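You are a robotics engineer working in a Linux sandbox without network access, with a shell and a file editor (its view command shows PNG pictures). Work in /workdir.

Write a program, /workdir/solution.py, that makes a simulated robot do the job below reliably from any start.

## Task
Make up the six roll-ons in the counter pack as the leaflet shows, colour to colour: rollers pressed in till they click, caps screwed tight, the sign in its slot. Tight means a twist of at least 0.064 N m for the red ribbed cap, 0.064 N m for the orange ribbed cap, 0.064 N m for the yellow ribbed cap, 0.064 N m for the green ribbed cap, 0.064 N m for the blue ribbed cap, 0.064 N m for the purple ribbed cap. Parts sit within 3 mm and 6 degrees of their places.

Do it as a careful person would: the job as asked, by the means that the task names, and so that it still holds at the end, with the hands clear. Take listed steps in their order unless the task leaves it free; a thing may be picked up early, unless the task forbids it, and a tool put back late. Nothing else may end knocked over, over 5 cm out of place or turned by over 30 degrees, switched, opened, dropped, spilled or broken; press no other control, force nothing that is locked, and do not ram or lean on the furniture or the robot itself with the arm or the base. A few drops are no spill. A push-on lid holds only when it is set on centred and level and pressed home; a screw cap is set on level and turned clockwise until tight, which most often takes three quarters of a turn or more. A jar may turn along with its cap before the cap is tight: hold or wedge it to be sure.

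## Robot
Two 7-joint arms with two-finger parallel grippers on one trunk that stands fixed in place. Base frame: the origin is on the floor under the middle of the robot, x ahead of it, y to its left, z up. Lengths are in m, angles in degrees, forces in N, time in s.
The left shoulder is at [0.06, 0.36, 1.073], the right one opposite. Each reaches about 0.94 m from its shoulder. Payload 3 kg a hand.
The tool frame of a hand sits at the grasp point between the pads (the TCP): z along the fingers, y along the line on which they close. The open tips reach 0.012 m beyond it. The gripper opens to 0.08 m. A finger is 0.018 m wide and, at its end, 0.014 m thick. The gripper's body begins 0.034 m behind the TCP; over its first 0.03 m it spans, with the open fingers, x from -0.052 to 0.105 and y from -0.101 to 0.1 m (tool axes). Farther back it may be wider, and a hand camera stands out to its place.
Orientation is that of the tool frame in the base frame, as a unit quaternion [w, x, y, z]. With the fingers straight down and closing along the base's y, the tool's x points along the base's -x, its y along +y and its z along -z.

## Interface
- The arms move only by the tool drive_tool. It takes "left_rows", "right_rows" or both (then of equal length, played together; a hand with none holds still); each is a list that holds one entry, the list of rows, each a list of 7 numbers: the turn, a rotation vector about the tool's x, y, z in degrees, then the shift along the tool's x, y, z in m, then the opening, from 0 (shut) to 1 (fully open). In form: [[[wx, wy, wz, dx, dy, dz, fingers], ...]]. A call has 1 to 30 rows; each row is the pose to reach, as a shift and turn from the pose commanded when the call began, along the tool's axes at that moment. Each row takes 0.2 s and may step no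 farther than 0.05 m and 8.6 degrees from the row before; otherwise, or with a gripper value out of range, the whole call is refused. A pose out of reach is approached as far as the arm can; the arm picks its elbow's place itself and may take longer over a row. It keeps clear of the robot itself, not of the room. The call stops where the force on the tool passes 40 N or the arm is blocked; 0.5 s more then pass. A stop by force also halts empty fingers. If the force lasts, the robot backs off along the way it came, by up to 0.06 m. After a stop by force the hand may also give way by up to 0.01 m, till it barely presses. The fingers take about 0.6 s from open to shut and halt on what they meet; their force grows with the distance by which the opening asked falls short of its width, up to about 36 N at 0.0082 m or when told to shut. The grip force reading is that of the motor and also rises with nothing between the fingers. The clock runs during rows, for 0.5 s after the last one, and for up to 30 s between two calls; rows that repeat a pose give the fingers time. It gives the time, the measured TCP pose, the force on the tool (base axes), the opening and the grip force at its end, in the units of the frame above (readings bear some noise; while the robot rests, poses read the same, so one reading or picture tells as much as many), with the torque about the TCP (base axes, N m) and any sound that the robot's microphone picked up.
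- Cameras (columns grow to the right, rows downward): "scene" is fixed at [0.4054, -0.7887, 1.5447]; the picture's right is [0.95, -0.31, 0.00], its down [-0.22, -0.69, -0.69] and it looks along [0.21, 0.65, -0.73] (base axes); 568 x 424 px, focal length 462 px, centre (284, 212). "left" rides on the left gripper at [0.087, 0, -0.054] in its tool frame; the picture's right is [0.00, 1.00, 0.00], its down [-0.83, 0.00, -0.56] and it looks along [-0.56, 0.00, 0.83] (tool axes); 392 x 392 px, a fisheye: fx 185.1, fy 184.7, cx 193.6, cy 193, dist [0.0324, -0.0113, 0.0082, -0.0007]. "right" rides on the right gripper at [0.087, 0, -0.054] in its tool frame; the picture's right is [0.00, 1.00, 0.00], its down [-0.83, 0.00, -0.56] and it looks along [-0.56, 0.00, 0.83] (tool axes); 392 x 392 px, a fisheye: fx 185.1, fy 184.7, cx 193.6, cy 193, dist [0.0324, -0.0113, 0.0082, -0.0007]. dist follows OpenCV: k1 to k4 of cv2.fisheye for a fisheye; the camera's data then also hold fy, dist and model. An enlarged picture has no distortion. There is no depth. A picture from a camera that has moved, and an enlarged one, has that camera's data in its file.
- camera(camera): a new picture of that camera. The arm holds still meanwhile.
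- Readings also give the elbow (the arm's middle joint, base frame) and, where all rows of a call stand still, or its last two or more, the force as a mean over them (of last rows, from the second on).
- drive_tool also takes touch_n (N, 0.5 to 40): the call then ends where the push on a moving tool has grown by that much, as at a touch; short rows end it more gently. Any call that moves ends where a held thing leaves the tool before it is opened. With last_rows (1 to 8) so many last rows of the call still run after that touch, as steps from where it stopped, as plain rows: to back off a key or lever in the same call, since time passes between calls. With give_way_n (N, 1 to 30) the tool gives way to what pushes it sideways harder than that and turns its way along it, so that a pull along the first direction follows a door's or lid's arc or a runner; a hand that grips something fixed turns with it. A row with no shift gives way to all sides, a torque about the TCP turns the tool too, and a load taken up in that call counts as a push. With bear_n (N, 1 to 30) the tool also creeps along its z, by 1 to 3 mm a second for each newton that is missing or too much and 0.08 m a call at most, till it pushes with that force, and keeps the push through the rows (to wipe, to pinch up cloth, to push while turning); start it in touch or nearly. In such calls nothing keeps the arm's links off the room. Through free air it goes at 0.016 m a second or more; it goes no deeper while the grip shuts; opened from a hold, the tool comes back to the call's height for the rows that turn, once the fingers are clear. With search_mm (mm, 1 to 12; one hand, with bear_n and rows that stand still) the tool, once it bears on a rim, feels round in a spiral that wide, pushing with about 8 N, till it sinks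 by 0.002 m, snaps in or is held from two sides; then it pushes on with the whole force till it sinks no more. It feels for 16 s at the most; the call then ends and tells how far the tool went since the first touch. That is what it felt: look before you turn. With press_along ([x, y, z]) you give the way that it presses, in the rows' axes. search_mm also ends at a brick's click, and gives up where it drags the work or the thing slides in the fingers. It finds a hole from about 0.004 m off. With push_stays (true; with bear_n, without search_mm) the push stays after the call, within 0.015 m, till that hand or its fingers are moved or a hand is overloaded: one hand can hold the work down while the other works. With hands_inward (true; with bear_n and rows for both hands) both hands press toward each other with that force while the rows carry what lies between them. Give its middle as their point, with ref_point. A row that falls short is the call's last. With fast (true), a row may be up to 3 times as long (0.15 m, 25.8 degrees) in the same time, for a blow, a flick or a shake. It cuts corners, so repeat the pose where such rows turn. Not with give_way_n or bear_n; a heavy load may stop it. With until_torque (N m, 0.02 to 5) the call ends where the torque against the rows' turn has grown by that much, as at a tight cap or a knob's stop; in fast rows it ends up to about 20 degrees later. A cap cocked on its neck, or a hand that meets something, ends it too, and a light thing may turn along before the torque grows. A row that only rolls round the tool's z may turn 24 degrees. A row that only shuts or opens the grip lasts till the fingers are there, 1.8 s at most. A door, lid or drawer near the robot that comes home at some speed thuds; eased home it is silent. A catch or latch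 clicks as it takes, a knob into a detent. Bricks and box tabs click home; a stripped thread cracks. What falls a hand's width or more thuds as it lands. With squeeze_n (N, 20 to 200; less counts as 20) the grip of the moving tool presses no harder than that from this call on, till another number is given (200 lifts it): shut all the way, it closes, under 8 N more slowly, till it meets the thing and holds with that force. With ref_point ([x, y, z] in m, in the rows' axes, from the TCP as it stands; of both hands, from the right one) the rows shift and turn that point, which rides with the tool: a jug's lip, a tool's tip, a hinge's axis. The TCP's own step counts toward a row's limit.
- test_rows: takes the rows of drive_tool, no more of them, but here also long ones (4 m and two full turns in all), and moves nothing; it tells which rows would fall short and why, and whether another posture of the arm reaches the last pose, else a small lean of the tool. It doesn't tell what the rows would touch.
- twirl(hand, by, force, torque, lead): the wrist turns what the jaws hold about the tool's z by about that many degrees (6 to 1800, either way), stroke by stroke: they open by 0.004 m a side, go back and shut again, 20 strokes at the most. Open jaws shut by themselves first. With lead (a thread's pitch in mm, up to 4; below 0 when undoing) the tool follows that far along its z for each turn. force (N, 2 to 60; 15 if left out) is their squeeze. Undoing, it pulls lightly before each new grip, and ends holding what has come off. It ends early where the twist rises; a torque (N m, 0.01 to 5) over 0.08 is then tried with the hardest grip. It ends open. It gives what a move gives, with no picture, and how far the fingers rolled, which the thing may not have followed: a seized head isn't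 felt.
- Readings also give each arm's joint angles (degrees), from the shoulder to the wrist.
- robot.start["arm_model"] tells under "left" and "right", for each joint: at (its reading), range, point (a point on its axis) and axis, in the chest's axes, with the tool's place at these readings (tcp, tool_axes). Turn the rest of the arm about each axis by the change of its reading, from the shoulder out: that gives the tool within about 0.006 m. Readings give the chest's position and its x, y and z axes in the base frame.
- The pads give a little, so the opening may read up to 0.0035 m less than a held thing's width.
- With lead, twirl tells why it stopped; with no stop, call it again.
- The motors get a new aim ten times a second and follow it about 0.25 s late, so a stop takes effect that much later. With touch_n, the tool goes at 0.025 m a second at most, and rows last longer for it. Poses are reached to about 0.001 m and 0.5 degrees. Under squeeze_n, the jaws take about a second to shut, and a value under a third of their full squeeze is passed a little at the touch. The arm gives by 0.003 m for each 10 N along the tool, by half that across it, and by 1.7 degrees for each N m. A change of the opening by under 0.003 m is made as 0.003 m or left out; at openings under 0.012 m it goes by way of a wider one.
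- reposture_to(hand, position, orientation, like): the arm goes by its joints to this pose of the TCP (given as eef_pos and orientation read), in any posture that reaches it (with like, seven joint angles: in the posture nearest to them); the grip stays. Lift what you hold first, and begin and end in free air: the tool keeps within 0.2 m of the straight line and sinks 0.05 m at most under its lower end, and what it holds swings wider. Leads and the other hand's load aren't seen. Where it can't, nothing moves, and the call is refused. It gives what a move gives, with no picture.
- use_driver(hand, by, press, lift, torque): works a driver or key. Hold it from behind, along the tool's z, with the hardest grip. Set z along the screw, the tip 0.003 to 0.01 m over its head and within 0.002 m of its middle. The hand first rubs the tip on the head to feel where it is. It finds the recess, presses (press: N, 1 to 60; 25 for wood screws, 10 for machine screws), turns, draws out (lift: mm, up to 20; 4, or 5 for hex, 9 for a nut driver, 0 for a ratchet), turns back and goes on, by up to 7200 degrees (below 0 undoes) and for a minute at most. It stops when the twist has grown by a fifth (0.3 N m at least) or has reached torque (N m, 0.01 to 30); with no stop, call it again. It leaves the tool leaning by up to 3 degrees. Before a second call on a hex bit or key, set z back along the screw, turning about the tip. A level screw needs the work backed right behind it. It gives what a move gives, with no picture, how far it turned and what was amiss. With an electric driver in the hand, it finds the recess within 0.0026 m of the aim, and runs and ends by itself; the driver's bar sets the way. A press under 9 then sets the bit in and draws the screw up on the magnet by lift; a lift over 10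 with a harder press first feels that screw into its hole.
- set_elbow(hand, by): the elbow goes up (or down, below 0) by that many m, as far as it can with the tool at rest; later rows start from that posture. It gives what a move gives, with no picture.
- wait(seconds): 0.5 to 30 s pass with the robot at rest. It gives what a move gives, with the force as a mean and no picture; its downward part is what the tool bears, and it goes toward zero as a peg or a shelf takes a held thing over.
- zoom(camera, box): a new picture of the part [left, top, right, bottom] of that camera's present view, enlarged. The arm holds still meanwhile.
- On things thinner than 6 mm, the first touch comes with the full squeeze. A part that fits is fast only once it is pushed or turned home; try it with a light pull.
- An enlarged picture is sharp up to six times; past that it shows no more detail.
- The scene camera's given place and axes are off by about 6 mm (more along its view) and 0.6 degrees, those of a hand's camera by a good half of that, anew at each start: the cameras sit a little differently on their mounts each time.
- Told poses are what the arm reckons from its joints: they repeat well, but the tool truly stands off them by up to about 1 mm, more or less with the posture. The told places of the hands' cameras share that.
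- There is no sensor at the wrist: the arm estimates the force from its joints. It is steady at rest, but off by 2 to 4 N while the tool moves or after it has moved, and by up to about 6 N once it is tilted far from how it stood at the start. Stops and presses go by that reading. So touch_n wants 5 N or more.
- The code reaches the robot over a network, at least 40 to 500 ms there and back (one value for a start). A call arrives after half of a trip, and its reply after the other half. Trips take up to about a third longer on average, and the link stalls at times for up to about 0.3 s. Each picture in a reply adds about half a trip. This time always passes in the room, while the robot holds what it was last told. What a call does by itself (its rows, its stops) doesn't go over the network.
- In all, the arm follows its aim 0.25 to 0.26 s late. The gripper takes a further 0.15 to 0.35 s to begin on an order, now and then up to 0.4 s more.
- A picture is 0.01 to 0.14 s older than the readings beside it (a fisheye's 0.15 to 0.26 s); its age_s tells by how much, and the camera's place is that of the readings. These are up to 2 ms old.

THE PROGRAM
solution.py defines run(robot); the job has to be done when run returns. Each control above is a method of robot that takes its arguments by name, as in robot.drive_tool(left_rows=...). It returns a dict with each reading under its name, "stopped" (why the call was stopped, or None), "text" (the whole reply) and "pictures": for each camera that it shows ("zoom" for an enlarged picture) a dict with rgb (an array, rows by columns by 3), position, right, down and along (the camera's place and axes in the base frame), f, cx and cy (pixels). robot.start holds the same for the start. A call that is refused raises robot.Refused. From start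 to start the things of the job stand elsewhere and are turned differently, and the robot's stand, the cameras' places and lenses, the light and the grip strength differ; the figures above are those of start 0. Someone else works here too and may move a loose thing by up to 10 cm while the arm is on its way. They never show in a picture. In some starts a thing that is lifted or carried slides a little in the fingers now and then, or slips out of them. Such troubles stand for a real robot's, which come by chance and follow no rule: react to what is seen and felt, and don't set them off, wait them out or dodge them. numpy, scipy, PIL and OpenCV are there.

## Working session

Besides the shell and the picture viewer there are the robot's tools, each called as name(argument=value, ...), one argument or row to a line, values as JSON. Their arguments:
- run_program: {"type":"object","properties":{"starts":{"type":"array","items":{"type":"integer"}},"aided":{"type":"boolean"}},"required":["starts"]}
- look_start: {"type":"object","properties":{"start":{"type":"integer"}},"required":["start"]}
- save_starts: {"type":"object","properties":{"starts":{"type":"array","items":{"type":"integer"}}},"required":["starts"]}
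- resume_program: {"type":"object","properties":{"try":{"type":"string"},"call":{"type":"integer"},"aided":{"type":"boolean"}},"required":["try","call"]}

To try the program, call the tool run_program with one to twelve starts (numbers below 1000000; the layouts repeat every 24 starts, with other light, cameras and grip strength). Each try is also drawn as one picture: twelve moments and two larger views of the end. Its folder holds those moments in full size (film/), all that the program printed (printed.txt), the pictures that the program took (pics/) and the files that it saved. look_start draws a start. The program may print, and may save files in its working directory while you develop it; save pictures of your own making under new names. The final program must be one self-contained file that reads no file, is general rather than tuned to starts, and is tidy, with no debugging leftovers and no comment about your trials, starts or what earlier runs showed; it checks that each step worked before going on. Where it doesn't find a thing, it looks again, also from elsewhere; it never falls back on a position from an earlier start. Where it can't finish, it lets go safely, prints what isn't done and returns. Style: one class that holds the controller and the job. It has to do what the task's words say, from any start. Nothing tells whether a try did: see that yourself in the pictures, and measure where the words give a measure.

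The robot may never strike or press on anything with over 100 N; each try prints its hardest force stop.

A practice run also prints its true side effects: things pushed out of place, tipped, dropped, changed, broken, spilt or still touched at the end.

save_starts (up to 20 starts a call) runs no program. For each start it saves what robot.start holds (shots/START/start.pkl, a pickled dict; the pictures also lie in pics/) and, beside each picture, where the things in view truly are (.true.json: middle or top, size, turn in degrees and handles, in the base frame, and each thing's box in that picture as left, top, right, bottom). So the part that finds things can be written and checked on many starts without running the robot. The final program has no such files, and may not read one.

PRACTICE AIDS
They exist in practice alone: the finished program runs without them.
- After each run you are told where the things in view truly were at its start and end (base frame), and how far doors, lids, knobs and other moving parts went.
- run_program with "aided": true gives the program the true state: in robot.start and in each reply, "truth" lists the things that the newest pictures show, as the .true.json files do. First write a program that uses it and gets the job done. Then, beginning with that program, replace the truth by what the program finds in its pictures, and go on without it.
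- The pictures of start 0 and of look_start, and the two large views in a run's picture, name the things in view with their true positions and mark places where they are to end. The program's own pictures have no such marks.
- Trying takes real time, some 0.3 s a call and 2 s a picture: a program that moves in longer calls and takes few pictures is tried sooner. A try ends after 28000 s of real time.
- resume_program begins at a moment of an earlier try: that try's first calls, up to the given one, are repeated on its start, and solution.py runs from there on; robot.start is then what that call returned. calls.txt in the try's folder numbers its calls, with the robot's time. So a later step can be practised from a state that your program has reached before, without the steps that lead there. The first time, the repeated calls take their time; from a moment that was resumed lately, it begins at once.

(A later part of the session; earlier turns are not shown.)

run_program(
  starts=[3,5,7,11,17,19],
  aided=true,
)

```text
start 3: the program ran to its end; ended at 1666 s after 787 calls; force stops 0; side effects: ro sign is still touched; picture: runs/064_start3/film.png
truly, at the start (base frame, m): counter pack middle [0.729, 0.082, 0.755], turned -102.0 degrees; red slim bottle middle [0.804, 0.493, 0.778], turned -17.0 degrees; orange slim bottle middle [0.834, 0.337, 0.778], turned 11.0 degrees; green slim bottle middle [0.833, 0.553, 0.756], turned -84.0 degrees; blue slim bottle middle [0.717, 0.249, 0.772], turned 171.0 degrees; purple slim bottle middle [0.766, 0.3, 0.782], turned 27.0 degrees; black sign middle [0.841, 0.436, 0.805], turned -84.0 degrees; roller plug middle [0.602, -0.258, 0.747], turned -52.0 degrees; red ribbed cap middle [0.927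, -0.361, 0.75], turned -5.0 degrees; roller plug middle [0.753, -0.114, 0.753], turned -138.0 degrees; orange ribbed cap middle [0.79, -0.206, 0.757], turned -102.0 degrees; roller plug middle [0.665, -0.315, 0.753], turned 12.0 degrees; yellow ribbed cap middle [0.719, -0.065, 0.75], turned 34.0 degrees; roller plug middle [0.819, -0.124, 0.753], turned -79.0 degrees; green ribbed cap middle [0.651, -0.135, 0.757], turned -151.0 degrees; roller plug middle [0.913, -0.226, 0.747], turned -75.0 degrees
truly, at the end (base frame, m): counter pack middle [0.653, 0.056, 0.755], turned -103.0 degrees; red slim bottle middle [0.68, 0.113, 0.778], turned 139.0 degrees; orange slim bottle middle [0.667, 0.053, 0.778], turned 161.0 degrees; yellow slim bottle middle [0.652, -0.007, 0.778], turned 37.0 degrees; green slim bottle middle [0.631, 0.125, 0.778], turned -94.0 degrees; blue slim bottle middle [0.617, 0.064, 0.778], turned -20.0 degrees; purple slim bottle middle [0.604, 0.003, 0.778], turned -172.0 degrees; black sign middle [0.661, 0.149, 0.958], turned 0.0 degrees; roller plug middle [0.602, -0.258, 0.747], turned -52.0 degrees; red ribbed cap middle [0.927, -0.361, 0.75], turned -5.0 degrees; roller plug middle [0.753, -0.114, 0.753], turned -138.0 degrees; orange ribbed cap middle [0.79, -0.206, 0.757], turned -102.0 degrees; roller plug middle [0.665, -0.315, 0.753], turned 12.0 degrees; yellow ribbed cap middle [0.719, -0.065, 0.75], turned 34.0 degrees; roller plug middle [0.819, -0.124, 0.753], turned -79.0 degrees; green ribbed cap middle [0.651, -0.135, 0.757], turned -151.0 degrees
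! TOPPLE 584
! -> ok in 438 s
Trace uise_height(hand, goal)
  File "solution.py", line 1400, in cruise_height
    first, last = at_least(start, height), at_least(goal, height)
                                           ~~~~~~~~^^^^^^^^^^^^^^
  File "solution.py", line 723, in at_least
    return shifted(pose, max(height - pose.place[2], 0) * UP)
                                      ^^^^^^^^^^
AttributeError: 'NoneType' object has no attribute 'place'

END 787 calls t 1666.1 cpu 354 done 6 fast 6 sign False

start 5: the program ran to its end; ended at 1515 s after 717 calls; force stops 0; side effects: ro sign is still touched; picture: runs/064_start5/film.png
truly, at the start (base frame, m): counter pack middle [0.648, 0.12, 0.755], turned 166.0 degrees; red slim bottle middle [0.649, 0.31, 0.75], turned -14.0 degrees; orange slim bottle middle [0.728, 0.286, 0.772], turned -41.0 degrees; yellow slim bottle middle [0.607, 0.417, 0.756], turned -17.0 degrees; green slim bottle middle [0.891, 0.393, 0.75], turned -105.0 degrees; blue slim bottle middle [0.651, 0.542, 0.778], turned 43.0 degrees; purple slim bottle middle [0.641, 0.462, 0.778], turned 46.0 degrees; black sign middle [0.82, 0.445, 0.805], turned -104.0 degrees; roller plug middle [0.725, -0.064, 0.753], turned -62.0 degrees; red ribbed cap middle [0.861, -0.267, 0.751], turned -24.0 degrees; roller plug middle [0.644, -0.03, 0.747], turned 141.0 degrees; orange ribbed cap middle [0.595, -0.082, 0.756], turned -9.0 degrees; yellow ribbed cap middle [0.754, -0.215, 0.757], turned -116.0 degrees; roller plug middle [0.902, -0.194, 0.747], turned 17.0 degrees; green ribbed cap middle [0.816, -0.15, 0.757], turned 107.0 degrees; roller plug middle [0.568, -0.027, 0.747], turned -53.0 degrees
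truly, at the end (base frame, m): counter pack middle [0.629, 0.061, 0.755], turned 165.0 degrees; red slim bottle middle [0.686, 0.032, 0.778], turned -101.0 degrees; orange slim bottle middle [0.626, 0.047, 0.778], turned 168.0 degrees; yellow slim bottle middle [0.566, 0.064, 0.778], turned 86.0 degrees; green slim bottle middle [0.699, 0.081, 0.778], turned 99.0 degrees; blue slim bottle middle [0.639, 0.097, 0.778], turned -107.0 degrees; purple slim bottle middle [0.579, 0.111, 0.778], turned -104.0 degrees; black sign middle [0.645, 0.15, 0.957], turned 0.0 degrees; roller plug middle [0.725, -0.064, 0.753], turned -62.0 degrees; red ribbed cap middle [0.861, -0.267, 0.751], turned -24.0 degrees; roller plug middle [0.644, -0.03, 0.747], turned 141.0 degrees; orange ribbed cap middle [0.595, -0.082, 0.756], turned -9.0 degrees; roller plug middle [0.763, -0.06, 0.753], turned -176.0 degrees; yellow ribbed cap middle [0.754, -0.215, 0.757], turned -116.0 degrees; roller plug middle [0.902, -0.194, 0.747], turned 17.0 degrees; green ribbed cap middle [0.816, -0.15, 0.757], turned 107.0 degrees
! TOPPLE 572
! -> ok in 344 s
Trace uise_height(hand, goal)
  File "solution.py", line 1400, in cruise_height
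    first, last = at_least(start, height), at_least(goal, height)
                                           ~~~~~~~~^^^^^^^^^^^^^^
  File "solution.py", line 723, in at_least
    return shifted(pose, max(height - pose.place[2], 0) * UP)
                                      ^^^^^^^^^^
AttributeError: 'NoneType' object has no attribute 'place'

END 717 calls t 1515.1 cpu 226 done 6 fast 6 sign False

start 7: the program ran to its end; ended at 942 s after 492 calls; force stops 0; side effects: ro sign is still touched; picture: runs/064_start7/film.png
truly, at the start (base frame, m): counter pack middle [0.731, 0.075, 0.755], turned -16.0 degrees; red slim bottle middle [0.874, 0.338, 0.75], turned -85.0 degrees; orange slim bottle middle [0.863, 0.441, 0.772], turned 31.0 degrees; yellow slim bottle middle [0.738, 0.256, 0.772], turned 34.0 degrees; green slim bottle middle [0.597, 0.32, 0.756], turned -77.0 degrees; blue slim bottle middle [0.73, 0.346, 0.778], turned 6.0 degrees; purple slim bottle middle [0.587, 0.397, 0.778], turned -87.0 degrees; black sign middle [0.779, 0.439, 0.805], turned -87.0 degrees; roller plug middle [0.685, -0.374, 0.747], turned -36.0 degrees; red ribbed cap middle [0.714, -0.317, 0.756], turned 46.0 degrees; roller plug middle [0.732, -0.166, 0.753], turned 166.0 degrees; orange ribbed cap middle [0.581, -0.222, 0.757], turned -2.0 degrees; roller plug middle [0.749, -0.316, 0.753], turned 156.0 degrees; yellow ribbed cap middle [0.594, -0.115, 0.756], turned 26.0 degrees; roller plug middle [0.606, -0.21, 0.753], turned 178.0 degrees; green ribbed cap middle [0.641, -0.334, 0.757], turned -174.0 degrees
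truly, at the end (base frame, m): counter pack middle [0.659, 0.037, 0.755], turned -16.0 degrees; red slim bottle middle [0.603, 0.067, 0.778], turned 99.0 degrees; orange slim bottle middle [0.663, 0.049, 0.778], turned 136.0 degrees; yellow slim bottle middle [0.722, 0.033, 0.778], turned -116.0 degrees; green slim bottle middle [0.589, 0.019, 0.778], turned 149.0 degrees; blue slim bottle middle [0.649, 0.001, 0.778], turned 155.0 degrees; purple slim bottle middle [0.709, -0.015, 0.778], turned 123.0 degrees; black sign middle [0.774, 0.207, 0.85], turned 59.0 degrees; roller plug middle [0.685, -0.374, 0.747], turned -36.0 degrees; red ribbed cap middle [0.714, -0.317, 0.756], turned 46.0 degrees; roller plug middle [0.732, -0.166, 0.753], turned 166.0 degrees; orange ribbed cap middle [0.581, -0.222, 0.757], turned -2.0 degrees; roller plug middle [0.749, -0.316, 0.753], turned 156.0 degrees; yellow ribbed cap middle [0.594, -0.115, 0.756], turned 26.0 degrees; roller plug middle [0.606, -0.21, 0.753], turned 178.0 degrees; green ribbed cap middle [0.641, -0.334, 0.757], turned -174.0 degrees
Trace ^^^^^^^^^^^^^^^^^^^^^^^^^^
  File "solution.py", line 1412, in travel
    self.go(hand, goal, 0.025 if height > goal.place[2] else 0.04, linger)
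    ~~~~~~~^^^^^^^^^^^^^^^^^^^^^^^^^^^^^^^^^^^^^^^^^^^^^^^^^^^^^^^^^^^^^^^
  File "solution.py", line 1348, in go
    raise RuntimeError(f"the {hand} hand did not get there ({reply['stopped'] or 'out of reach'})")
RuntimeError: the left hand did not get there (out of reach)

END 492 calls t 942.5 cpu 116 done 6 fast 6 sign False

start 11: the program ran to its end; ended at 1922 s after 790 calls; force stops 1, the hardest at 60 N; side effects: ro sign is still touched; picture: runs/064_start11/film.png
truly, at the start (base frame, m): counter pack middle [0.689, 0.195, 0.755], turned -174.0 degrees; red slim bottle middle [0.784, 0.6, 0.778], turned -129.0 degrees; orange slim bottle middle [0.862, 0.399, 0.772], turned -170.0 degrees; yellow slim bottle middle [0.862, 0.452, 0.772], turned 23.0 degrees; green slim bottle middle [0.604, 0.553, 0.756], turned -174.0 degrees; blue slim bottle middle [0.758, 0.515, 0.778], turned -173.0 degrees; purple slim bottle middle [0.578, 0.346, 0.782], turned 99.0 degrees; black sign middle [0.79, 0.485, 0.805], turned -87.0 degrees; roller plug middle [0.609, -0.124, 0.753], turned -98.0 degrees; red ribbed cap middle [0.7, -0.284, 0.75], turned -131.0 degrees; roller plug middle [0.68, 0.019, 0.747], turned 123.0 degrees; orange ribbed cap middle [0.744, -0.021, 0.757], turned -105.0 degrees; roller plug middle [0.696, -0.021, 0.753], turned -1.0 degrees; yellow ribbed cap middle [0.873, -0.02, 0.75], turned -171.0 degrees; roller plug middle [0.754, 0.017, 0.747], turned 79.0 degrees; green ribbed cap middle [0.741, -0.073, 0.757], turned -43.0 degrees
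truly, at the end (base frame, m): counter pack middle [0.627, 0.107, 0.755], turned -174.0 degrees; red slim bottle middle [0.691, 0.1, 0.778], turned 158.0 degrees; orange slim bottle middle [0.629, 0.093, 0.778], turned -169.0 degrees; yellow slim bottle middle [0.568, 0.086, 0.778], turned -106.0 degrees; green slim bottle middle [0.685, 0.15, 0.778], turned 109.0 degrees; blue slim bottle middle [0.624, 0.142, 0.778], turned 42.0 degrees; purple slim bottle middle [0.561, 0.136, 0.778], turned 125.0 degrees; black sign middle [0.57, 0.15, 0.939], turned 0.0 degrees; roller plug middle [0.609, -0.124, 0.753], turned -98.0 degrees; red ribbed cap middle [0.7, -0.284, 0.75], turned -131.0 degrees; roller plug middle [0.68, 0.019, 0.747], turned 123.0 degrees; orange ribbed cap middle [0.744, -0.021, 0.757], turned -105.0 degrees; roller plug middle [0.696, -0.021, 0.753], turned -1.0 degrees; yellow ribbed cap middle [0.873, -0.02, 0.75], turned -171.0 degrees; roller plug middle [0.754, 0.017, 0.747], turned 79.0 degrees; green ribbed cap middle [0.741, -0.073, 0.757], turned -43.0 degrees
! TOPPLE 554
! hard stop 704 stopped in row 13 (left hand): the force on the tool passed 
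! -> ok in 613 s
Trace uise_height(hand, goal)
  File "solution.py", line 1400, in cruise_height
    first, last = at_least(start, height), at_least(goal, height)
                                           ~~~~~~~~^^^^^^^^^^^^^^
  File "solution.py", line 723, in at_least
    return shifted(pose, max(height - pose.place[2], 0) * UP)
                                      ^^^^^^^^^^
AttributeError: 'NoneType' object has no attribute 'place'

END 790 calls t 1921.3 cpu 393 done 6 fast 6 sign False

start 17: the program ran to its end; ended at 959 s after 468 calls; force stops 0; side effects: none; picture: runs/064_start17/film.png
truly, at the start (base frame, m): counter pack middle [0.781, 0.227, 0.755], turned -176.0 degrees; red slim bottle middle [0.746, 0.56, 0.778], turned -83.0 degrees; orange slim bottle middle [0.573, 0.356, 0.782], turned -67.0 degrees; yellow slim bottle middle [0.682, 0.63, 0.772], turned 172.0 degrees; green slim bottle middle [0.766, 0.374, 0.778], turned 10.0 degrees; blue slim bottle middle [0.588, 0.464, 0.778], turned -174.0 degrees; purple slim bottle middle [0.75, 0.519, 0.778], turned 175.0 degrees; black sign middle [0.801, 0.485, 0.805], turned -90.0 degrees; roller plug middle [0.656, -0.089, 0.753], turned 74.0 degrees; red ribbed cap middle [0.712, 0.006, 0.756], turned 167.0 degrees; roller plug middle [0.694, -0.243, 0.747], turned -4.0 degrees; orange ribbed cap middle [0.6, -0.223, 0.756], turned -91.0 degrees; roller plug middle [0.587, -0.07, 0.753], turned -14.0 degrees; yellow ribbed cap middle [0.857, -0.208, 0.75], turned -60.0 degrees; roller plug middle [0.606, -0.133, 0.753], turned -4.0 degrees; green ribbed cap middle [0.659, 0.001, 0.757], turned 136.0 degrees
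truly, at the end (base frame, m): counter pack middle [0.621, 0.117, 0.755], turned -173.0 degrees; red slim bottle middle [0.685, 0.111, 0.778], turned -168.0 degrees; orange slim bottle middle [0.623, 0.104, 0.778], turned -35.0 degrees; yellow slim bottle middle [0.562, 0.097, 0.778], turned 132.0 degrees; green slim bottle middle [0.679, 0.161, 0.778], turned -45.0 degrees; blue slim bottle middle [0.618, 0.153, 0.778], turned 56.0 degrees; purple slim bottle middle [0.556, 0.146, 0.778], turned 45.0 degrees; black sign middle [0.795, 0.24, 0.741], turned -118.0 degrees; roller plug middle [0.656, -0.089, 0.753], turned 74.0 degrees; red ribbed cap middle [0.712, 0.006, 0.756], turned 167.0 degrees; roller plug middle [0.694, -0.243, 0.747], turned -4.0 degrees; orange ribbed cap middle [0.6, -0.223, 0.756], turned -91.0 degrees; roller plug middle [0.587, -0.07, 0.753], turned -14.0 degrees; yellow ribbed cap middle [0.857, -0.208, 0.75], turned -60.0 degrees; roller plug middle [0.606, -0.133, 0.753], turned -4.0 degrees; green ribbed cap middle [0.659, 0.001, 0.757], turned 136.0 degrees
Trace    super().rise(hand, height)
    ~~~~~~~~~~~~^^^^^^^^^^^^^^
  File "solution.py", line 1386, in rise
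    self.go(hand, at_least(self.aim[hand], height), 0.025)
    ~~~~~~~^^^^^^^^^^^^^^^^^^^^^^^^^^^^^^^^^^^^^^^^^^^^^^^
  File "solution.py", line 1348, in go
    raise RuntimeError(f"the {hand} hand did not get there ({reply['stopped'] or 'out of reach'})")
RuntimeError: the left hand did not get there (out of reach)

END 468 calls t 958.7 cpu 128 done 6 fast 6 sign False

start 19: the program ran to its end; ended at 1776 s after 882 calls; force stops 0; side effects: ro sign is still touched; picture: runs/064_start19/film.png
truly, at the start (base frame, m): counter pack middle [0.754, 0.124, 0.755], turned -58.0 degrees; red slim bottle middle [0.613, 0.296, 0.782], turned -81.0 degrees; orange slim bottle middle [0.592, 0.578, 0.75], turned -170.0 degrees; yellow slim bottle middle [0.646, 0.383, 0.778], turned -118.0 degrees; green slim bottle middle [0.658, 0.591, 0.75], turned 10.0 degrees; blue slim bottle middle [0.627, 0.472, 0.778], turned 40.0 degrees; purple slim bottle middle [0.639, 0.428, 0.778], turned -38.0 degrees; black sign middle [0.827, 0.444, 0.805], turned -80.0 degrees; roller plug middle [0.725, 0.012, 0.747], turned 87.0 degrees; red ribbed cap middle [0.816, 0.029, 0.751], turned 68.0 degrees; roller plug middle [0.739, -0.325, 0.747], turned 73.0 degrees; orange ribbed cap middle [0.593, -0.208, 0.757], turned -107.0 degrees; roller plug middle [0.545, -0.228, 0.747], turned -143.0 degrees; yellow ribbed cap middle [0.804, -0.278, 0.757], turned 169.0 degrees; roller plug middle [0.555, -0.011, 0.747], turned 23.0 degrees; green ribbed cap middle [0.719, -0.269, 0.757], turned -174.0 degrees
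truly, at the end (base frame, m): counter pack middle [0.662, 0.119, 0.755], turned -57.0 degrees; red slim bottle middle [0.639, 0.178, 0.778], turned -71.0 degrees; orange slim bottle middle [0.673, 0.126, 0.778], turned 163.0 degrees; yellow slim bottle middle [0.708, 0.074, 0.778], turned 92.0 degrees; green slim bottle middle [0.598, 0.151, 0.778], turned 144.0 degrees; blue slim bottle middle [0.632, 0.099, 0.778], turned -30.0 degrees; purple slim bottle middle [0.665, 0.047, 0.778], turned 128.0 degrees; black sign middle [0.556, 0.149, 0.94], turned 0.0 degrees; roller plug middle [0.725, 0.012, 0.747], turned 87.0 degrees; red ribbed cap middle [0.816, 0.029, 0.751], turned 68.0 degrees; roller plug middle [0.739, -0.325, 0.747], turned 73.0 degrees; orange ribbed cap middle [0.593, -0.208, 0.757], turned -107.0 degrees; roller plug middle [0.545, -0.228, 0.747], turned -143.0 degrees; yellow ribbed cap middle [0.804, -0.278, 0.757], turned 169.0 degrees; roller plug middle [0.555, -0.011, 0.747], turned 23.0 degrees; green ribbed cap middle [0.719, -0.269, 0.757], turned -174.0 degrees
! TOPPLE 480
! -> ok in 832 s
Trace uise_height(hand, goal)
  File "solution.py", line 1400, in cruise_height
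    first, last = at_least(start, height), at_least(goal, height)
                                           ~~~~~~~~^^^^^^^^^^^^^^
  File "solution.py", line 723, in at_least
    return shifted(pose, max(height - pose.place[2], 0) * UP)
                                      ^^^^^^^^^^
AttributeError: 'NoneType' object has no attribute 'place'

END 882 calls t 1776.1 cpu 410 done 6 fast 6 sign False
```

```bash
cd /workdir; wc -l src/*.py; ls runs | tail -20; grep -n -i "60\|force" runs/064_start11/log.txt | tail -30
```

```text
   353 src/1_head.py
   316 src/2_find.py
   624 src/3_plan.py
   849 src/4_job.py
  2142 total
059_start48
060_start48
061_start48
062_start48
063_start0
063_start11
063_start15
063_start17
063_start19
063_start23
063_start3
063_start5
063_start7
063_start9
064_start11
064_start17
064_start19
064_start3
064_start5
064_start7
3:  survey pack err [-0.4  0.3] -0.6 sign True b2:84 b4:84 b1:81 b0:80 b3:61 c0:80 c4:80 b5:58 c5:73 c3:71 c1:69 c2:68 p:60 p:53 p:50 p:50 p:49 p:48 mount [ 0.2 -2.5 -0.  -1.  -0.1 -0.1] [-0.4 -3.9  0.5  0.2 -0.2 -0.1]
14:[121 t275 c60 q-1,-1] wipe  [-20. -30.   0.]
18:[127 t290 c60 q-2,-1] seek_pack left
20:  survey pack err [-0.1  0.2] -0.3 sign True b2:84 b4:84 b0:82 b1:81 c0:85 c4:81 b3:60 b5:58 c2:76 c3:74 c5:74 c1:69 p:60 p:56 p:52 p:52 p:51 p:50 mount [ 0.2 -2.6  0.1 -1.  -0.1 -0. ] [-0.7 -3.9  0.4  0.2  0.   0. ]
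35:[263 t600 c116 q-55,-1] pick left direct m1.0 bottle0 [784.6 600.3 778. ] yaw102 lean0
65:  touch [360] short 6.5 z 822.4 F[ 1.6 -0.5  0.3]
151:  wiped F [ 4.9  1.  12.5] [604.7 262.4 755. ]
155:  inspected [603.  262.9 741.4] lean 90 top to -73 err [ 0.   0.1 -0.4] 90
169:[693 t1660 c278 q-70,20] gauge_sign
172:[699 t1679 c278 q-60,18] lay_sign_down
174:! hard stop 704 stopped in row 13 (left hand): the force on the tool passed 
175:   [704] stopped in row 13 (left hand): the force on the tool passed its limit at 60 N (the readings are from after the stop); the commanded pose is now the measured one
177:  survey pack err [-0.2  0.2] -0.4 sign True c0:85 c4:79 c3:78 c2:75 c5:72 c1:71 p:60 p:56 p:56 p:52 p:51 p:50 mount [ 0.2 -2.6  0.1 -1.  -0.1 -0. ] [-0.7 -3.9  0.4  0.2  0.   0. ]
188:  in hand [28.3  0.  60.5] [ 0. -0. -1.]
```

```bash
cd /workdir; cat src/4_job.py
```

```text
class Job:
    """The controller and the job. A step that has not worked raises RuntimeError, and run() recovers."""

    def __init__(self, robot):
        self.robot, self.readings = robot, dict(robot.start)
        self.lens = {hand: robot.start["pictures"][hand] for hand in SIDE}
        self.aim = {hand: self.pose(hand) for hand in SIDE}
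        self.width = dict.fromkeys(SIDE, FULL_OPENING)
        self.held = dict.fromkeys(SIDE)
        self.mount = {hand: np.zeros(6) for hand in SIDE}
        self.white = {hand: np.full(3, 190.0) for hand in SIDE}
        self.calibrated_at, self.room = None, None
        self.failures = []  # The poses of the grasps that have failed.
        self.tray_homes = {}  # Where the trays stood that were slid aside.
        self.done, self.fast = [], []  # (kind, hole) of the parts put in, and of those known to be home
        self.sign_in = False
        self.steps_left = 120

    # Moving

    def pose(self, hand):
        w, x, y, z = self.readings[f"{hand}_orientation"]
        return Record(place=np.array(self.readings[f"{hand}_eef_pos"]),
                      axes=Rotation.from_quat([x, y, z, w]).as_matrix())

    def opening(self, hand):
        return self.readings[f"{hand}_opening"]

    def drive(self, hand, poses, **options):
        """Plays poses as rows. Returns the reply to the last call."""
        for first in range(0, len(poses), 30):
            start, chunk = self.aim[hand], poses[first:first + 30]
            rows = [[*Rotation.from_matrix(start.axes.T @ pose.axes).as_rotvec(degrees=True),
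                     *local(start, pose.place), self.width[hand] / FULL_OPENING] for pose in chunk]
            reply = self.robot.drive_tool(**{f"{hand}_rows": [np.round(rows, 6).tolist()]}, **options)
            self.readings.update(reply)
            astray = reply["stopped"] or "out of reach" in reply["text"]
            self.aim[hand] = self.pose(hand) if astray or "bear_n" in options else chunk[-1]
            if astray:
                break
        for side, held in self.held.items():
            if held and self.opening(side) < held.grip / 2:
                self.held[side] = None
                raise RuntimeError(f"the {held.kind} slipped out of the fingers")
        return reply

    def go(self, hand, goal, step=0.04, linger=0):
        """Moves straight through free air; with linger, stays that many rows for the arm to come to rest."""
        reply = self.drive(hand, route(hand, self.aim[hand], goal, step) + [goal] * linger)
        if linger:
            self.aim[hand] = self.pose(hand)
        if reply["stopped"] or np.linalg.norm(self.pose(hand).place - goal.place) > 0.02:
            raise RuntimeError(f"the {hand} hand did not get there ({reply['stopped'] or 'out of reach'})")

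    def arrive(self, hand, goal, step=0.02):
        """Moves, comes to rest and takes out what error is left."""
        for _ in range(3):
            self.go(hand, goal, step, linger=6)
            pose = self.pose(hand)
            error, twist = np.linalg.norm(pose.place - goal.place), abs(pose.axes - goal.axes).max()
            if error < 0.25 * MM and twist < 0.004:
                return
        if error > 2 * MM:
            raise RuntimeError(f"the {hand} hand did not settle")

    def touch(self, hand, goal, force=7, step=3 * MM):
        """Moves slowly until something is felt. Returns how far short of the goal the hand is."""
        self.drive(hand, route(hand, self.aim[hand], goal, step), touch_n=force)
        return np.linalg.norm(self.pose(hand).place - goal.place)

    def bear(self, hand, force, still, poses=(), **options):
        """Presses along the fingers, at rest for some rows and then through the poses, and eases off again.

        Returns the reply to the press.
        """
        reply = self.drive(hand, [self.aim[hand]] * still + list(poses), bear_n=force, **options)
        if not reply["stopped"]:
            fingers = self.aim[hand].axes[:, 2]
            push = min(-fingers @ self.readings[f"{hand}_force"], force)
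            self.drive(hand, [shifted(self.aim[hand], -GIVE * max(push, 0) * fingers)] * 5)
            self.aim[hand] = self.pose(hand)
        return reply

    def grip(self, hand, width):
        self.width[hand] = min(width, FULL_OPENING)
        self.drive(hand, [self.aim[hand]])
        return self.opening(hand)

    def rise(self, hand, height):
        if height > self.aim[hand].place[2] + MM:
            self.go(hand, at_least(self.aim[hand], height), 0.025)

    def cruise_height(self, hand, goal):
        """The least height that the hand must keep for it and its load to clear everything on the way."""
        start, held, points = self.aim[hand], self.held[hand], obstacles(self.room)
        tree = KDTree(points)

        def is_clear(pose):
            if headroom(self.room, pose, FULL_OPENING) < 0.02 or clearance(hand, pose, FULL_OPENING, points) < 0.015:
                return False
            load = load_points(pose, held)
            return not len(load) or (load[:, 2].min() > TRAY_RIM + 0.012 and tree.query(load)[0].min() > 0.012)

        for height in np.arange(0.785, 1.05, 0.015):
            first, last = at_least(start, height), at_least(goal, height)
            if all(map(is_clear, [first] + route(hand, first, last, 0.02))):
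                break
        return height

    def travel(self, hand, goal, width=None, linger=0):
        """Goes up, across and down to a goal, and sets the opening on the way."""
        height = self.cruise_height(hand, goal)
        self.rise(hand, height)
        self.width[hand] = self.width[hand] if width is None else width
        if height > goal.place[2]:
            self.go(hand, at_least(goal, height))
        self.go(hand, goal, 0.025 if height > goal.place[2] else 0.04, linger)

    def park(self, hand):
        """Takes an empty hand off the table and gives its arm the usual posture."""
        goal = Record(place=PARK * [1, SIDE[hand], 1], axes=tool_axes(-45 * SIDE[hand]))
        if np.linalg.norm(self.aim[hand].place - goal.place) > 0.03:
            self.rise(hand, 0.97)
            self.drive(hand, route(hand, self.aim[hand], goal, 0.048))
        if self.wound_up(hand, 25) or np.linalg.norm(self.aim[hand].place - goal.place) > 0.03:
            x, y, z, w = Rotation.from_matrix(goal.axes).as_quat()
            self.readings.update(self.robot.reposture_to(hand=hand, position=goal.place.tolist(),
                                                         orientation=[w, x, y, z], like=PARK_JOINTS))
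            self.aim[hand] = self.pose(hand)

    def wound_up(self, hand, degrees):
        """Whether the upper arm has turned that far about itself."""
        return abs(self.readings[f"{hand}_joint angles"][2]) > degrees

    def take_turn(self, hand):
        """Clears the table of the other arm."""
        self.park(OTHER[hand])
        if self.wound_up(hand, 70) and not self.held[hand]:
            self.park(hand)

    # Looking

    def look(self, hand, point, half):
        """An enlarged picture of what lies within half a width of a point."""
        tool, lens = self.pose(hand), self.lens[hand]
        ray = (local(tool, point) - CAMERA_PLACE) @ CAMERA_AXES
        aside = np.hypot(*ray[:2]) + 1e-9
        middle = [lens["cx"], lens["cy"]] + lens["f"] * np.arctan2(aside, ray[2]) * ray[:2] / aside
        span = lens["f"] * half / np.linalg.norm(ray)
        box = np.clip(np.r_[middle - span, middle + span], 0, len(lens["rgb"]))
        picture = self.robot.zoom(camera=hand, box=np.rint(box).astype(int).tolist())["pictures"]["zoom"]
        axes = Rotation.from_matrix(np.column_stack([picture[name] for name in ("right", "down", "along")])).as_matrix()
        shot = Record(hand=hand, rgb=np.asarray(picture["rgb"]), told_eye=np.array(picture["position"]), told_axes=axes,
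                      f=picture["f"], centre=np.array([picture["cx"], picture["cy"]]), tool=tool,
                      scale=picture["f"] / np.linalg.norm(ray), width=self.opening(hand))
        develop(shot, self.mount[hand], self.white[hand])
        return shot

    def in_pack(self):
        return [seated(self.room.pack, kind, hole) for kind, hole in self.done]

    def survey(self):
        """Looks over the whole table with both hands and finds everything on it."""
        shots, eyes = [], SURVEY_EYES + np.random.default_rng(self.steps_left).uniform(-0.015, 0.015, (4, 3))
        for hand, side in SIDE.items():
            self.take_turn(hand)
            self.rise(hand, 1.0)
            self.width[hand] = FULL_OPENING
            for eye in eyes:
                self.go(hand, camera_pose(eye * [1, side, 1], SURVEY_AIM * [1, side, 1]), linger=8)
                shots += [self.look(hand, tile * [1, side, 1], 0.145) for tile in SURVEY_TILES]
        pack = find_pack(shots)
        if pack is None:
            raise RuntimeError("the pack was not found")
        if self.calibrated_at is None or (not self.done and np.linalg.norm(pack.place - self.calibrated_at) > 0.02):
            pack = self.calibrate(pack, shots)
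        room, near = find_furniture(shots), showing(shots, pack.place)
        room.done, room.failures, room.pack = self.done, self.failures, pack
        for _ in range(2):
            room.pack = fit_pack(room.pack, near, [seated(room.pack, *entry) for entry in self.done])[0]
        upright = slotted_sign(room.pack) if self.sign_in else upright_sign(room.trays["left"])
        room.sign = find_sign(showing(shots, upright.place), upright)
        if room.sign is None:
            room.sign, self.sign_in = find_fallen_sign(shots, room.pack), False
        for hole in range(6):
            if not is_capped(near, room, hole):
                self.forget("cap", hole)
        wanted = [(kind, None if kind == "plug" else hole) for kind in SHAPES for hole in range(6)
                  if (kind, hole) not in self.done]
        room.parts = find_loose(shots, room, wanted)
        self.room = room

    def forget(self, kind, hole):
        """Notes that a part is not in its place, nor anything above it."""
        for entries in (self.done, self.fast):
            entries[:] = [entry for entry in entries if entry[1] != hole or SEAT[entry[0]] < SEAT[kind]]

    def calibrate(self, pack, survey):
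        """Finds each camera's white and its true place on the hand from views of the pack."""
        room = find_furniture(survey)
        room.pack, room.done, room.parts = pack, [], []
        room.sign = upright_sign(room.trays["left"])
        self.room = room
        for hand in ("right", "left"):
            self.take_turn(hand)
            views = list(viewpoints(hand, pack.place, (0.18, 0.22, 0.27, 0.33), (10, 34, 55), obstacles(room)))
            shots = []
            for view in sorted(spread_out(views, 8), key=lambda view: attitude(hand, view.pose)[1]):
                self.travel(hand, view.pose, linger=8)
                shots.append(self.look(hand, pack.place, 0.11))
            blank = placed(pack, lattice([-0.031, 0.031], [-0.04, -0.01, 0.02], [0]))
            tones = np.vstack([lookup(shot, shot.rgb.astype(float), blank, np.nan) for shot in shots])
            self.white[hand] = np.nanmedian(tones, 0) / CREAM
            afar = [shot for shot in survey if shot.hand == hand]
            for shot in shots + afar:
                develop(shot, self.mount[hand], self.white[hand])
            pack, mount, quality = fit_pack(pack, shots + showing(afar, pack.place), [], self.mount[hand])
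            if np.sort(quality[:len(shots)])[1] < 0.5:
                raise RuntimeError("the views of the pack disagree")
            self.mount[hand] = mount
            for shot in afar:
                develop(shot, mount, self.white[hand])
        self.calibrated_at = pack.place
        return level_pose(*pack.place[:2], pack.yaw, PACK_TOP)

    def sight_pack(self, hand, above):
        """Goes to a pose above the pack and corrects the pack's pose. Returns whether it is much the same."""
        self.travel(hand, above, linger=8)
        held, old = self.held[hand], self.room.pack
        hiding = self.in_pack() + ([in_room(self.pose(hand), held)] if held and held.kind != "sign" else [])
        pack, _, quality = fit_pack(old, [self.look(hand, old.place, 0.11)], hiding)
        if quality[0] < 0.5:
            pack = self.seek_pack(hand)
        self.room.pack = pack
        return np.linalg.norm(ring_rims(pack) - ring_rims(old), axis=-1).max() < 0.012

    def seek_pack(self, hand):
        """Finds the pack from higher up, somewhere near where it was."""
        place, shots = self.room.pack.place, []
        views = viewpoints(hand, place, (0.3, 0.36), (15, 30), obstacles(self.room))
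        views = sorted(views, key=lambda view: abs(attitude(hand, view.pose)[1] - attitude(hand, self.aim[hand])[1]))
        for view in views[:8:7]:
            self.rise(hand, view.pose.place[2])
            self.go(hand, view.pose, linger=8)
            shots.append(self.look(hand, place, 0.18))
        pack = find_pack(shots)
        if pack is not None:
            for _ in range(2):
                pack, _, quality = fit_pack(pack, shots, [seated(pack, *entry) for entry in self.done])
            if quality.max() > 0.5:
                return pack
        raise RuntimeError("the pack is not where it was")

    def hover(self, hand, pose_for):
        """Stops above the pack until it is seen where it is expected. Returns the pose for the work there."""
        for _ in range(3):
            pose = pose_for()
            if pose is None or ease(hand, pose) < 0.05:
                raise RuntimeError("the pack is out of reach")
            if self.sight_pack(hand, at_least(shifted(pose, 0.05 * UP), 0.885)):
                return pose
        raise RuntimeError("the pack keeps moving")

    def inspect(self, grasp):
        """Takes a close look at the part that is to be grasped and returns it as it is found."""
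        hand, part, room, shots = grasp.hand, grasp.part, self.room, []
        self.take_turn(hand)
        for pose in view_pair(hand, part, room, grasp.pose):
            self.travel(hand, pose, FULL_OPENING, linger=8)
            shots.append(self.look(hand, part.centre, SHAPES[part.kind].half + 0.035))
        if not shots:
            raise RuntimeError(f"there is no view of the {part.kind}")
        others = [other for other in room.parts if other is not part]
        found = [fit for fit in find_parts(part.kind, part.colour, shots, room)
                 if fit.quality > 0.4 and all(part_distance(other, fit.centre) > 0 for other in others)]
        if not found:
            raise RuntimeError(f"the {part.kind} is not where it was")
        fit = max(found, key=lambda fit: fit.quality - 10 * np.linalg.norm(fit.centre - part.centre))
        if fit.kind == "plug":
            fit = refine_plug(fit, shots, room)
        room.parts = others + [fit]
        return fit

    # Handling

    def pick(self, grasp):
< truncated lines 289-548 >
...  axes=tool_axes(attitude(hand, self.aim[hand])[1]))

    def feel_top(self, hand, kind, hole):
        """Brings the shut fingertips down on a part in the pack. Returns how far it stands proud of its seat."""
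        goal = self.over_hole(hand, hole, TOP[kind] + FINGERTIP)
        self.arrive(hand, at_least(goal, ABOVE_PARTS))
        self.grip(hand, 0)
        self.touch(hand, shifted(goal, -6 * MM * UP), 6)
        proud = self.pose(hand).place[2] - goal.place[2]
        if proud < -3 * MM:
            self.forget(kind, hole)
            raise RuntimeError(f"there is no {kind} at the {COLOURS[hole]} hole")
        return proud

    def press_plug(self, hand, hole):
        """Presses a plug in till it clicks, or is felt to be home already."""
        for force in (25, 30):
            if "snap" in (self.bear(hand, force, 10).get("heard") or ""):
                return
        if self.feel_top(hand, "plug", hole) > 1.6 * MM:
            raise RuntimeError(f"the plug does not click into the {COLOURS[hole]} bottle")

    def twist_cap(self, hand, hole, force, proud):
        """One stroke on a cap. Returns whether it ran to its end.

        The press keeps the bottle from turning along, up to a twist that grows with it.
        """
        start = self.over_hole(hand, hole, SEAT["cap"] + TWIST_GRIP + proud)
        start.axes = tool_axes(easy_yaw(hand, start) + STROKE / 2)
        self.width[hand] = 0.037
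        self.go(hand, Record(place=self.aim[hand].place, axes=start.axes))
        self.arrive(hand, start, 0.01)
        cap = Record(kind="cap", colour=hole, centre=TWIST_GRIP * UP, axis=-UP)
        self.close_on(hand, cap, *OPENINGS["cap"]["direct"])
        start = self.aim[hand]
        try:
            return not self.bear(hand, force, 7, [Record(place=start.place, axes=start.axes @ turn("z", angle))
                                                  for angle in np.linspace(0, STROKE, 23)])["stopped"]
        finally:
            self.release(hand, 8 * MM, rock=True)

    def screw_cap(self, hand, hole, proud):
        """Runs a cap down, and gives it a hard last stroke once it is felt to be on its seat."""
        self.rise(hand, ABOVE_PARTS)
        for force in (12, 15, 20, 20):
            for height in np.arange(np.clip(proud, MM, 6 * MM), 0.5 * MM, -2 * MM):
                self.twist_cap(hand, hole, force, height)
            self.withdraw(hand, ABOVE_PARTS)
            before, proud = proud, self.feel_top(hand, "cap", hole)
            self.rise(hand, ABOVE_PARTS)
            if proud < (2.2 if before - proud < 0.4 * MM else 1.2) * MM:
                is_tight = any(self.twist_cap(hand, hole, hard, max(proud, 0)) for hard in (30, 28, 26))
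                self.withdraw(hand, ABOVE_PARTS)
                if is_tight:
                    return
        raise RuntimeError(f"the {COLOURS[hole]} cap does not run down")

    def secure(self, kind, hole):
        """Makes sure that a part is there, and presses or screws it home."""
        spot = placed(self.room.pack, HOLES[hole])
        hands = [hand for hand in SIDE if reach(hand, spot) < EASY_REACH + 0.012]
        hand = min(hands or ["left"], key=lambda hand: np.linalg.norm(self.aim[hand].place - spot))
        self.take_turn(hand)
        self.hover(hand, lambda: self.over_hole(hand, hole, TOP[kind]))
        proud = self.feel_top(hand, kind, hole)
        if kind == "plug":
            self.press_plug(hand, hole)
        elif kind == "cap":
            self.screw_cap(hand, hole, proud)
        self.fast.append((kind, hole))
        self.rise(hand, ABOVE_PARTS + 0.01)

    def set_aside(self, grasp):
        part = self.attempt(self.inspect, grasp)
        for fetch in grasps(grasp.hand, part, self.room, ["fetch"])[:1]:
            self.attempt(self.pick, fetch)
            self.set_down(fetch.hand)

    def clearings(self, part, stuck):
        """The ways to clear the space around a part, as (merit, action, the room after it, the part in that).

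        If the part is stuck as things are, what is farther off is moved too.
        """
        room, index = self.room, [other is part for other in self.room.parts].index(True)
        for other in room.parts:
            if other is not part and part_distance(other, part.centre) < (0.1 if stuck else 0.04):
                rest = altered(room, parts=[one for one in room.parts if one is not other])
                for fetch in [grasp for hand in SIDE for grasp in grasps(hand, other, room, ["fetch"])[:1]]:
                    yield min(fetch.merit, 0), partial(self.set_aside, fetch), rest, part
        for side, tray in room.trays.items():
            if box_distance(local(tray, part.centre)[:2], TRAY_HALF) < (0.25 if stuck else 0.12):
                for shift in tray_shifts(room, side):
                    slid = after_slide(room, side, shift)
                    yield -1, partial(self.slide_tray, side, shift), slid, slid.parts[index]
        if stuck and self.done and box_distance(local(room.pack, part.centre)[:2], PACK_HALF[:2]) < 0.2:
            for hold, shift in pack_dodges(room):
                yield -1.5, partial(self.slide_pack, hold, shift), altered(room, pack=shifted(room.pack, shift)), part

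    def make_room(self, parts, merit):
        """Moves a neighbour, a tray or the pack, if that gives a grasp with a better merit."""
        options = []
        for part in parts:
            for toll, action, room, moved in self.clearings(part, merit < -4.5):
                after = best_grasp(moved, self.hole_for(part), room)
                options += [(after.merit + toll, action)] if after else []
        gain, action = max(options, key=lambda option: option[0], default=(-np.inf, None))
        if gain > merit + 0.5:
            action()
        return gain > merit + 0.5

    def advance(self, kind):
        """Puts in the handiest part of a kind, or makes one handier."""
        parts = sorted((part for part in self.room.parts if part.kind == kind), key=lambda part: part.centre[0])
        if not parts:  # They may have dropped into their places, which secure() will tell.
            self.done += [(kind, hole) for hole in range(6) if (kind, hole) not in self.done]
            return
        grasp = None
        for fetch, part in product((False, True), parts):
            option = best_grasp(part, self.hole_for(part), self.room, fetch)
            if option and (grasp is None or option.merit > grasp.merit):
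                grasp = option
            if grasp and grasp.merit > -1:
                break
        if (grasp is None or grasp.merit < -2.5) and self.make_room(parts, grasp.merit if grasp else -99):
            return
        if grasp is None:
            raise RuntimeError(f"there is no way to grasp a {kind}")
        part = self.attempt(self.inspect, grasp)
        grasp = best_grasp(part, self.hole_for(part), self.room)
        if grasp is None:
            return
        way = self.attempt(self.pick, grasp)
        if way == "fetch":
            self.set_down(grasp.hand)
        else:
            self.put_in(self.hand_over(grasp.hand) if way == "hand over" else grasp.hand, self.hole_for(part))

    def take_sign(self):
        """Lifts the sign out of its holder, or slides its tray if the left hand cannot take it where it is."""
        if self.room.sign is None:
            raise RuntimeError("the sign was not found")
        if not in_holder(self.room):
            self.recover_sign()
            return
        if sign_grasp(self.room) is None:
            for shift in tray_shifts(self.room, "left"):
                if sign_grasp(after_slide(self.room, "left", shift)):
                    self.slide_tray("left", shift)
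                    return
        self.inspect_sign(SIGN_PLAY)
        grasp = sign_grasp(self.room)
        if grasp is None:
            raise RuntimeError("the sign is not where it can be taken")
        back = -grasp.pose.axes[:, 2]
        self.travel("left", shifted(grasp.pose, 0.04 * back), 0.016)
        self.arrive("left", shifted(grasp.pose, 0.035 * back))
        if self.touch("left", grasp.pose) > 4 * MM:
            raise RuntimeError("the fingers met the sign's edge")
        self.close_on("left", grasp.held, 0.7, 5)
        self.go("left", grasp.upright, 2 * MM)
        self.go("left", shifted(grasp.upright, 0.03 * UP), 3 * MM)
        self.room.sign = None

    def inspect_sign(self, free):
        """Takes a close look at the sign from two sides and corrects its pose in the ways that are free."""
        room, shots = self.room, []
        self.take_turn("left")
        along, facing = room.sign.axes.T[:2]
        views = [view for view in viewpoints("left", room.sign.place, (0.3,), (25, 45, 60), obstacles(room))
                 if abs(view.back @ facing) > 0.5]
        for view in max(permutations(views, 2), key=lambda pair: (pair[0].back - pair[1].back) @ along, default=[]):
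            self.travel("left", view.pose, FULL_OPENING, linger=8)
            shots.append(self.look("left", room.sign.place, 0.1))
        room.sign, quality = fit_sign(room.sign, shots, free)
        if quality < 0.5:
            raise RuntimeError("the sign is not where it was")

    def recover_sign(self):
        """Takes up a fallen sign by its top edge, or gets it to where that can be done."""
        self.inspect_sign(np.eye(6))
        way = best_of(pinches(self.room, self.room.sign))
        if way is None:
            self.slide_sign()
            return
        self.attempt(self.pinch_sign, way)
        self.gauge_sign()
        if way.edge:
            self.lay_sign_down()
            self.survey()

    def slide_sign(self):
        """Draws a sign that lies flat toward the table's front edge, or slides the left tray out of its way."""
        room, slide = self.room, sign_slide(self.room)
        if slide:
            hold, shift, swing = slide
            self.wipe(hold, shift, swing)
            room.sign = Record(place=room.sign.place + shift, axes=turn("z", swing) @ room.sign.axes)
            return
        away = unit(room.trays["left"].place - room.sign.place)
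        shift = best_of([(shift @ away + bool(sign_slide(after_slide(room, "left", shift))), shift)
                         for shift in tray_shifts(room, "left") if shift @ away > 0.02])
        if shift is None:
            raise RuntimeError("there is no way to get under the sign")
        self.slide_tray("left", shift)

    def pinch_sign(self, way):
        """Shuts the fingers on an edge of the fallen sign and swings it up."""
        self.travel("left", way.ready, way.width)
        self.arrive("left", way.ready)
        if self.touch("left", way.pose) > 3 * MM:
            raise RuntimeError("the fingers met something beside the sign")
        self.grip("left", 0)
        self.drive("left", way.arc + [shifted(way.arc[-1], 0.01 * UP)] * 3)
        self.close_on("left", way.held, 0.7, 5)
        self.room.sign = None
        self.rise("left", way.arc[-1].place[2] + 0.03)

    def gauge_sign(self):
        """Shows the held sign to the right hand's camera, to learn how it sits in the fingers."""
        held, shots = self.held["left"], []
        self.travel("left", Record(place=SHOWING, axes=tool_axes(0)), linger=8)
        tool = self.pose("left")
        sign = Record(place=placed(tool, held.place), axes=tool.axes @ held.axes)
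        for x in (-0.14, 0.14):
            self.go("right", camera_pose(sign.place + [x, -0.3, 0.16], sign.place), linger=8)
            shots.append(self.look("right", sign.place, 0.12))
        self.park("right")
        sign, quality = fit_sign(sign, shots, np.eye(6)[[0, 1, 2, 4]], (10, 4, 1.5, 0.5))
        if quality < 0.5:
            raise RuntimeError("the sign is not seen in the fingers")
        found = best_of(slotting_holds(tool, sign, self.room.pack)) or sign_in_hand(tool, sign)
        self.held["left"] = altered(found, grip=held.grip)

    def slot_sign(self):
        """Feels for the slot with one corner, draws that to the slot's end, levels the sign and lowers it."""
        def pose(along, across, depth, slant):
            return sign_setting(self.held["left"], self.room.pack, along * MM, across * MM, depth * MM, slant)

        def enters(across, overlap):
            """One attempt, aimed so many mm across the slot and beyond its end."""
            self.arrive("left", pose(-5, across, -5, SIGN_SLANT))
            if self.touch("left", pose(-5, across, 9, SIGN_SLANT), 5) > 4 * MM:
                return False
            self.go("left", pose(overlap, across, 9, SIGN_SLANT), 2 * MM)
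            for slant in (8, 5, 2.5, 0):
                self.touch("left", pose(overlap, across, 9, slant))
            return self.touch("left", pose(overlap - 0.5, across, 24, 0)) < 7 * MM

        for overlap in (2, 3, 4):
            for across in (0, 0.7, -0.7, 1.4, -1.4):
                self.hover("left", lambda: pose(0, 0, -20, 0))
                if enters(across, overlap):
                    self.release("left", 6 * MM)
                    self.sign_in, self.room.sign = True, slotted_sign(self.room.pack)
                    self.rise("left", 0.92)
                    self.survey()
                    return
            self.gauge_sign()
        raise RuntimeError("the sign does not go in")

    def advance_job(self):
        """Does the next step. Returns False if there is none."""
        loose = [entry for entry in self.done if entry not in self.fast]
        missing = [kind for kind in SHAPES for hole in range(6) if (kind, hole) not in self.done]
        if self.sign_in:
            return False
        if self.held["left"]:
            self.slot_sign()
        else:
            self.bring_pack_near()
            self.secure(*loose[0]) if loose else self.advance(missing[0]) if missing else self.take_sign()
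        return True

    def undone(self):
        parts = [f"{COLOURS[hole]} {kind}" for kind in SHAPES for hole in range(6) if (kind, hole) not in self.fast]
        return parts + ["sign"] * (not self.sign_in)

    def run(self):
        """Works step by step; after a setback it frees the hands, looks again and goes on from what it finds."""
        setbacks = (RuntimeError, ValueError, LookupError, self.robot.Refused)
        while self.steps_left > 0:
            try:
                self.free_hands()
                self.survey()
                while self.steps_left > 0 and self.advance_job():
                    self.steps_left -= 1
                self.return_trays()
                break
            except setbacks as setback:
                print(f"Setback: {setback}.")
                self.steps_left -= 4
        for _ in range(3):
            try:
                self.free_hands()
                break
            except setbacks as setback:
                print(f"Setback: {setback}.")
        print(f"Not done: {', '.join(self.undone())}." if self.undone() else "Done.")


def run(robot):
    Job(robot).run()
```

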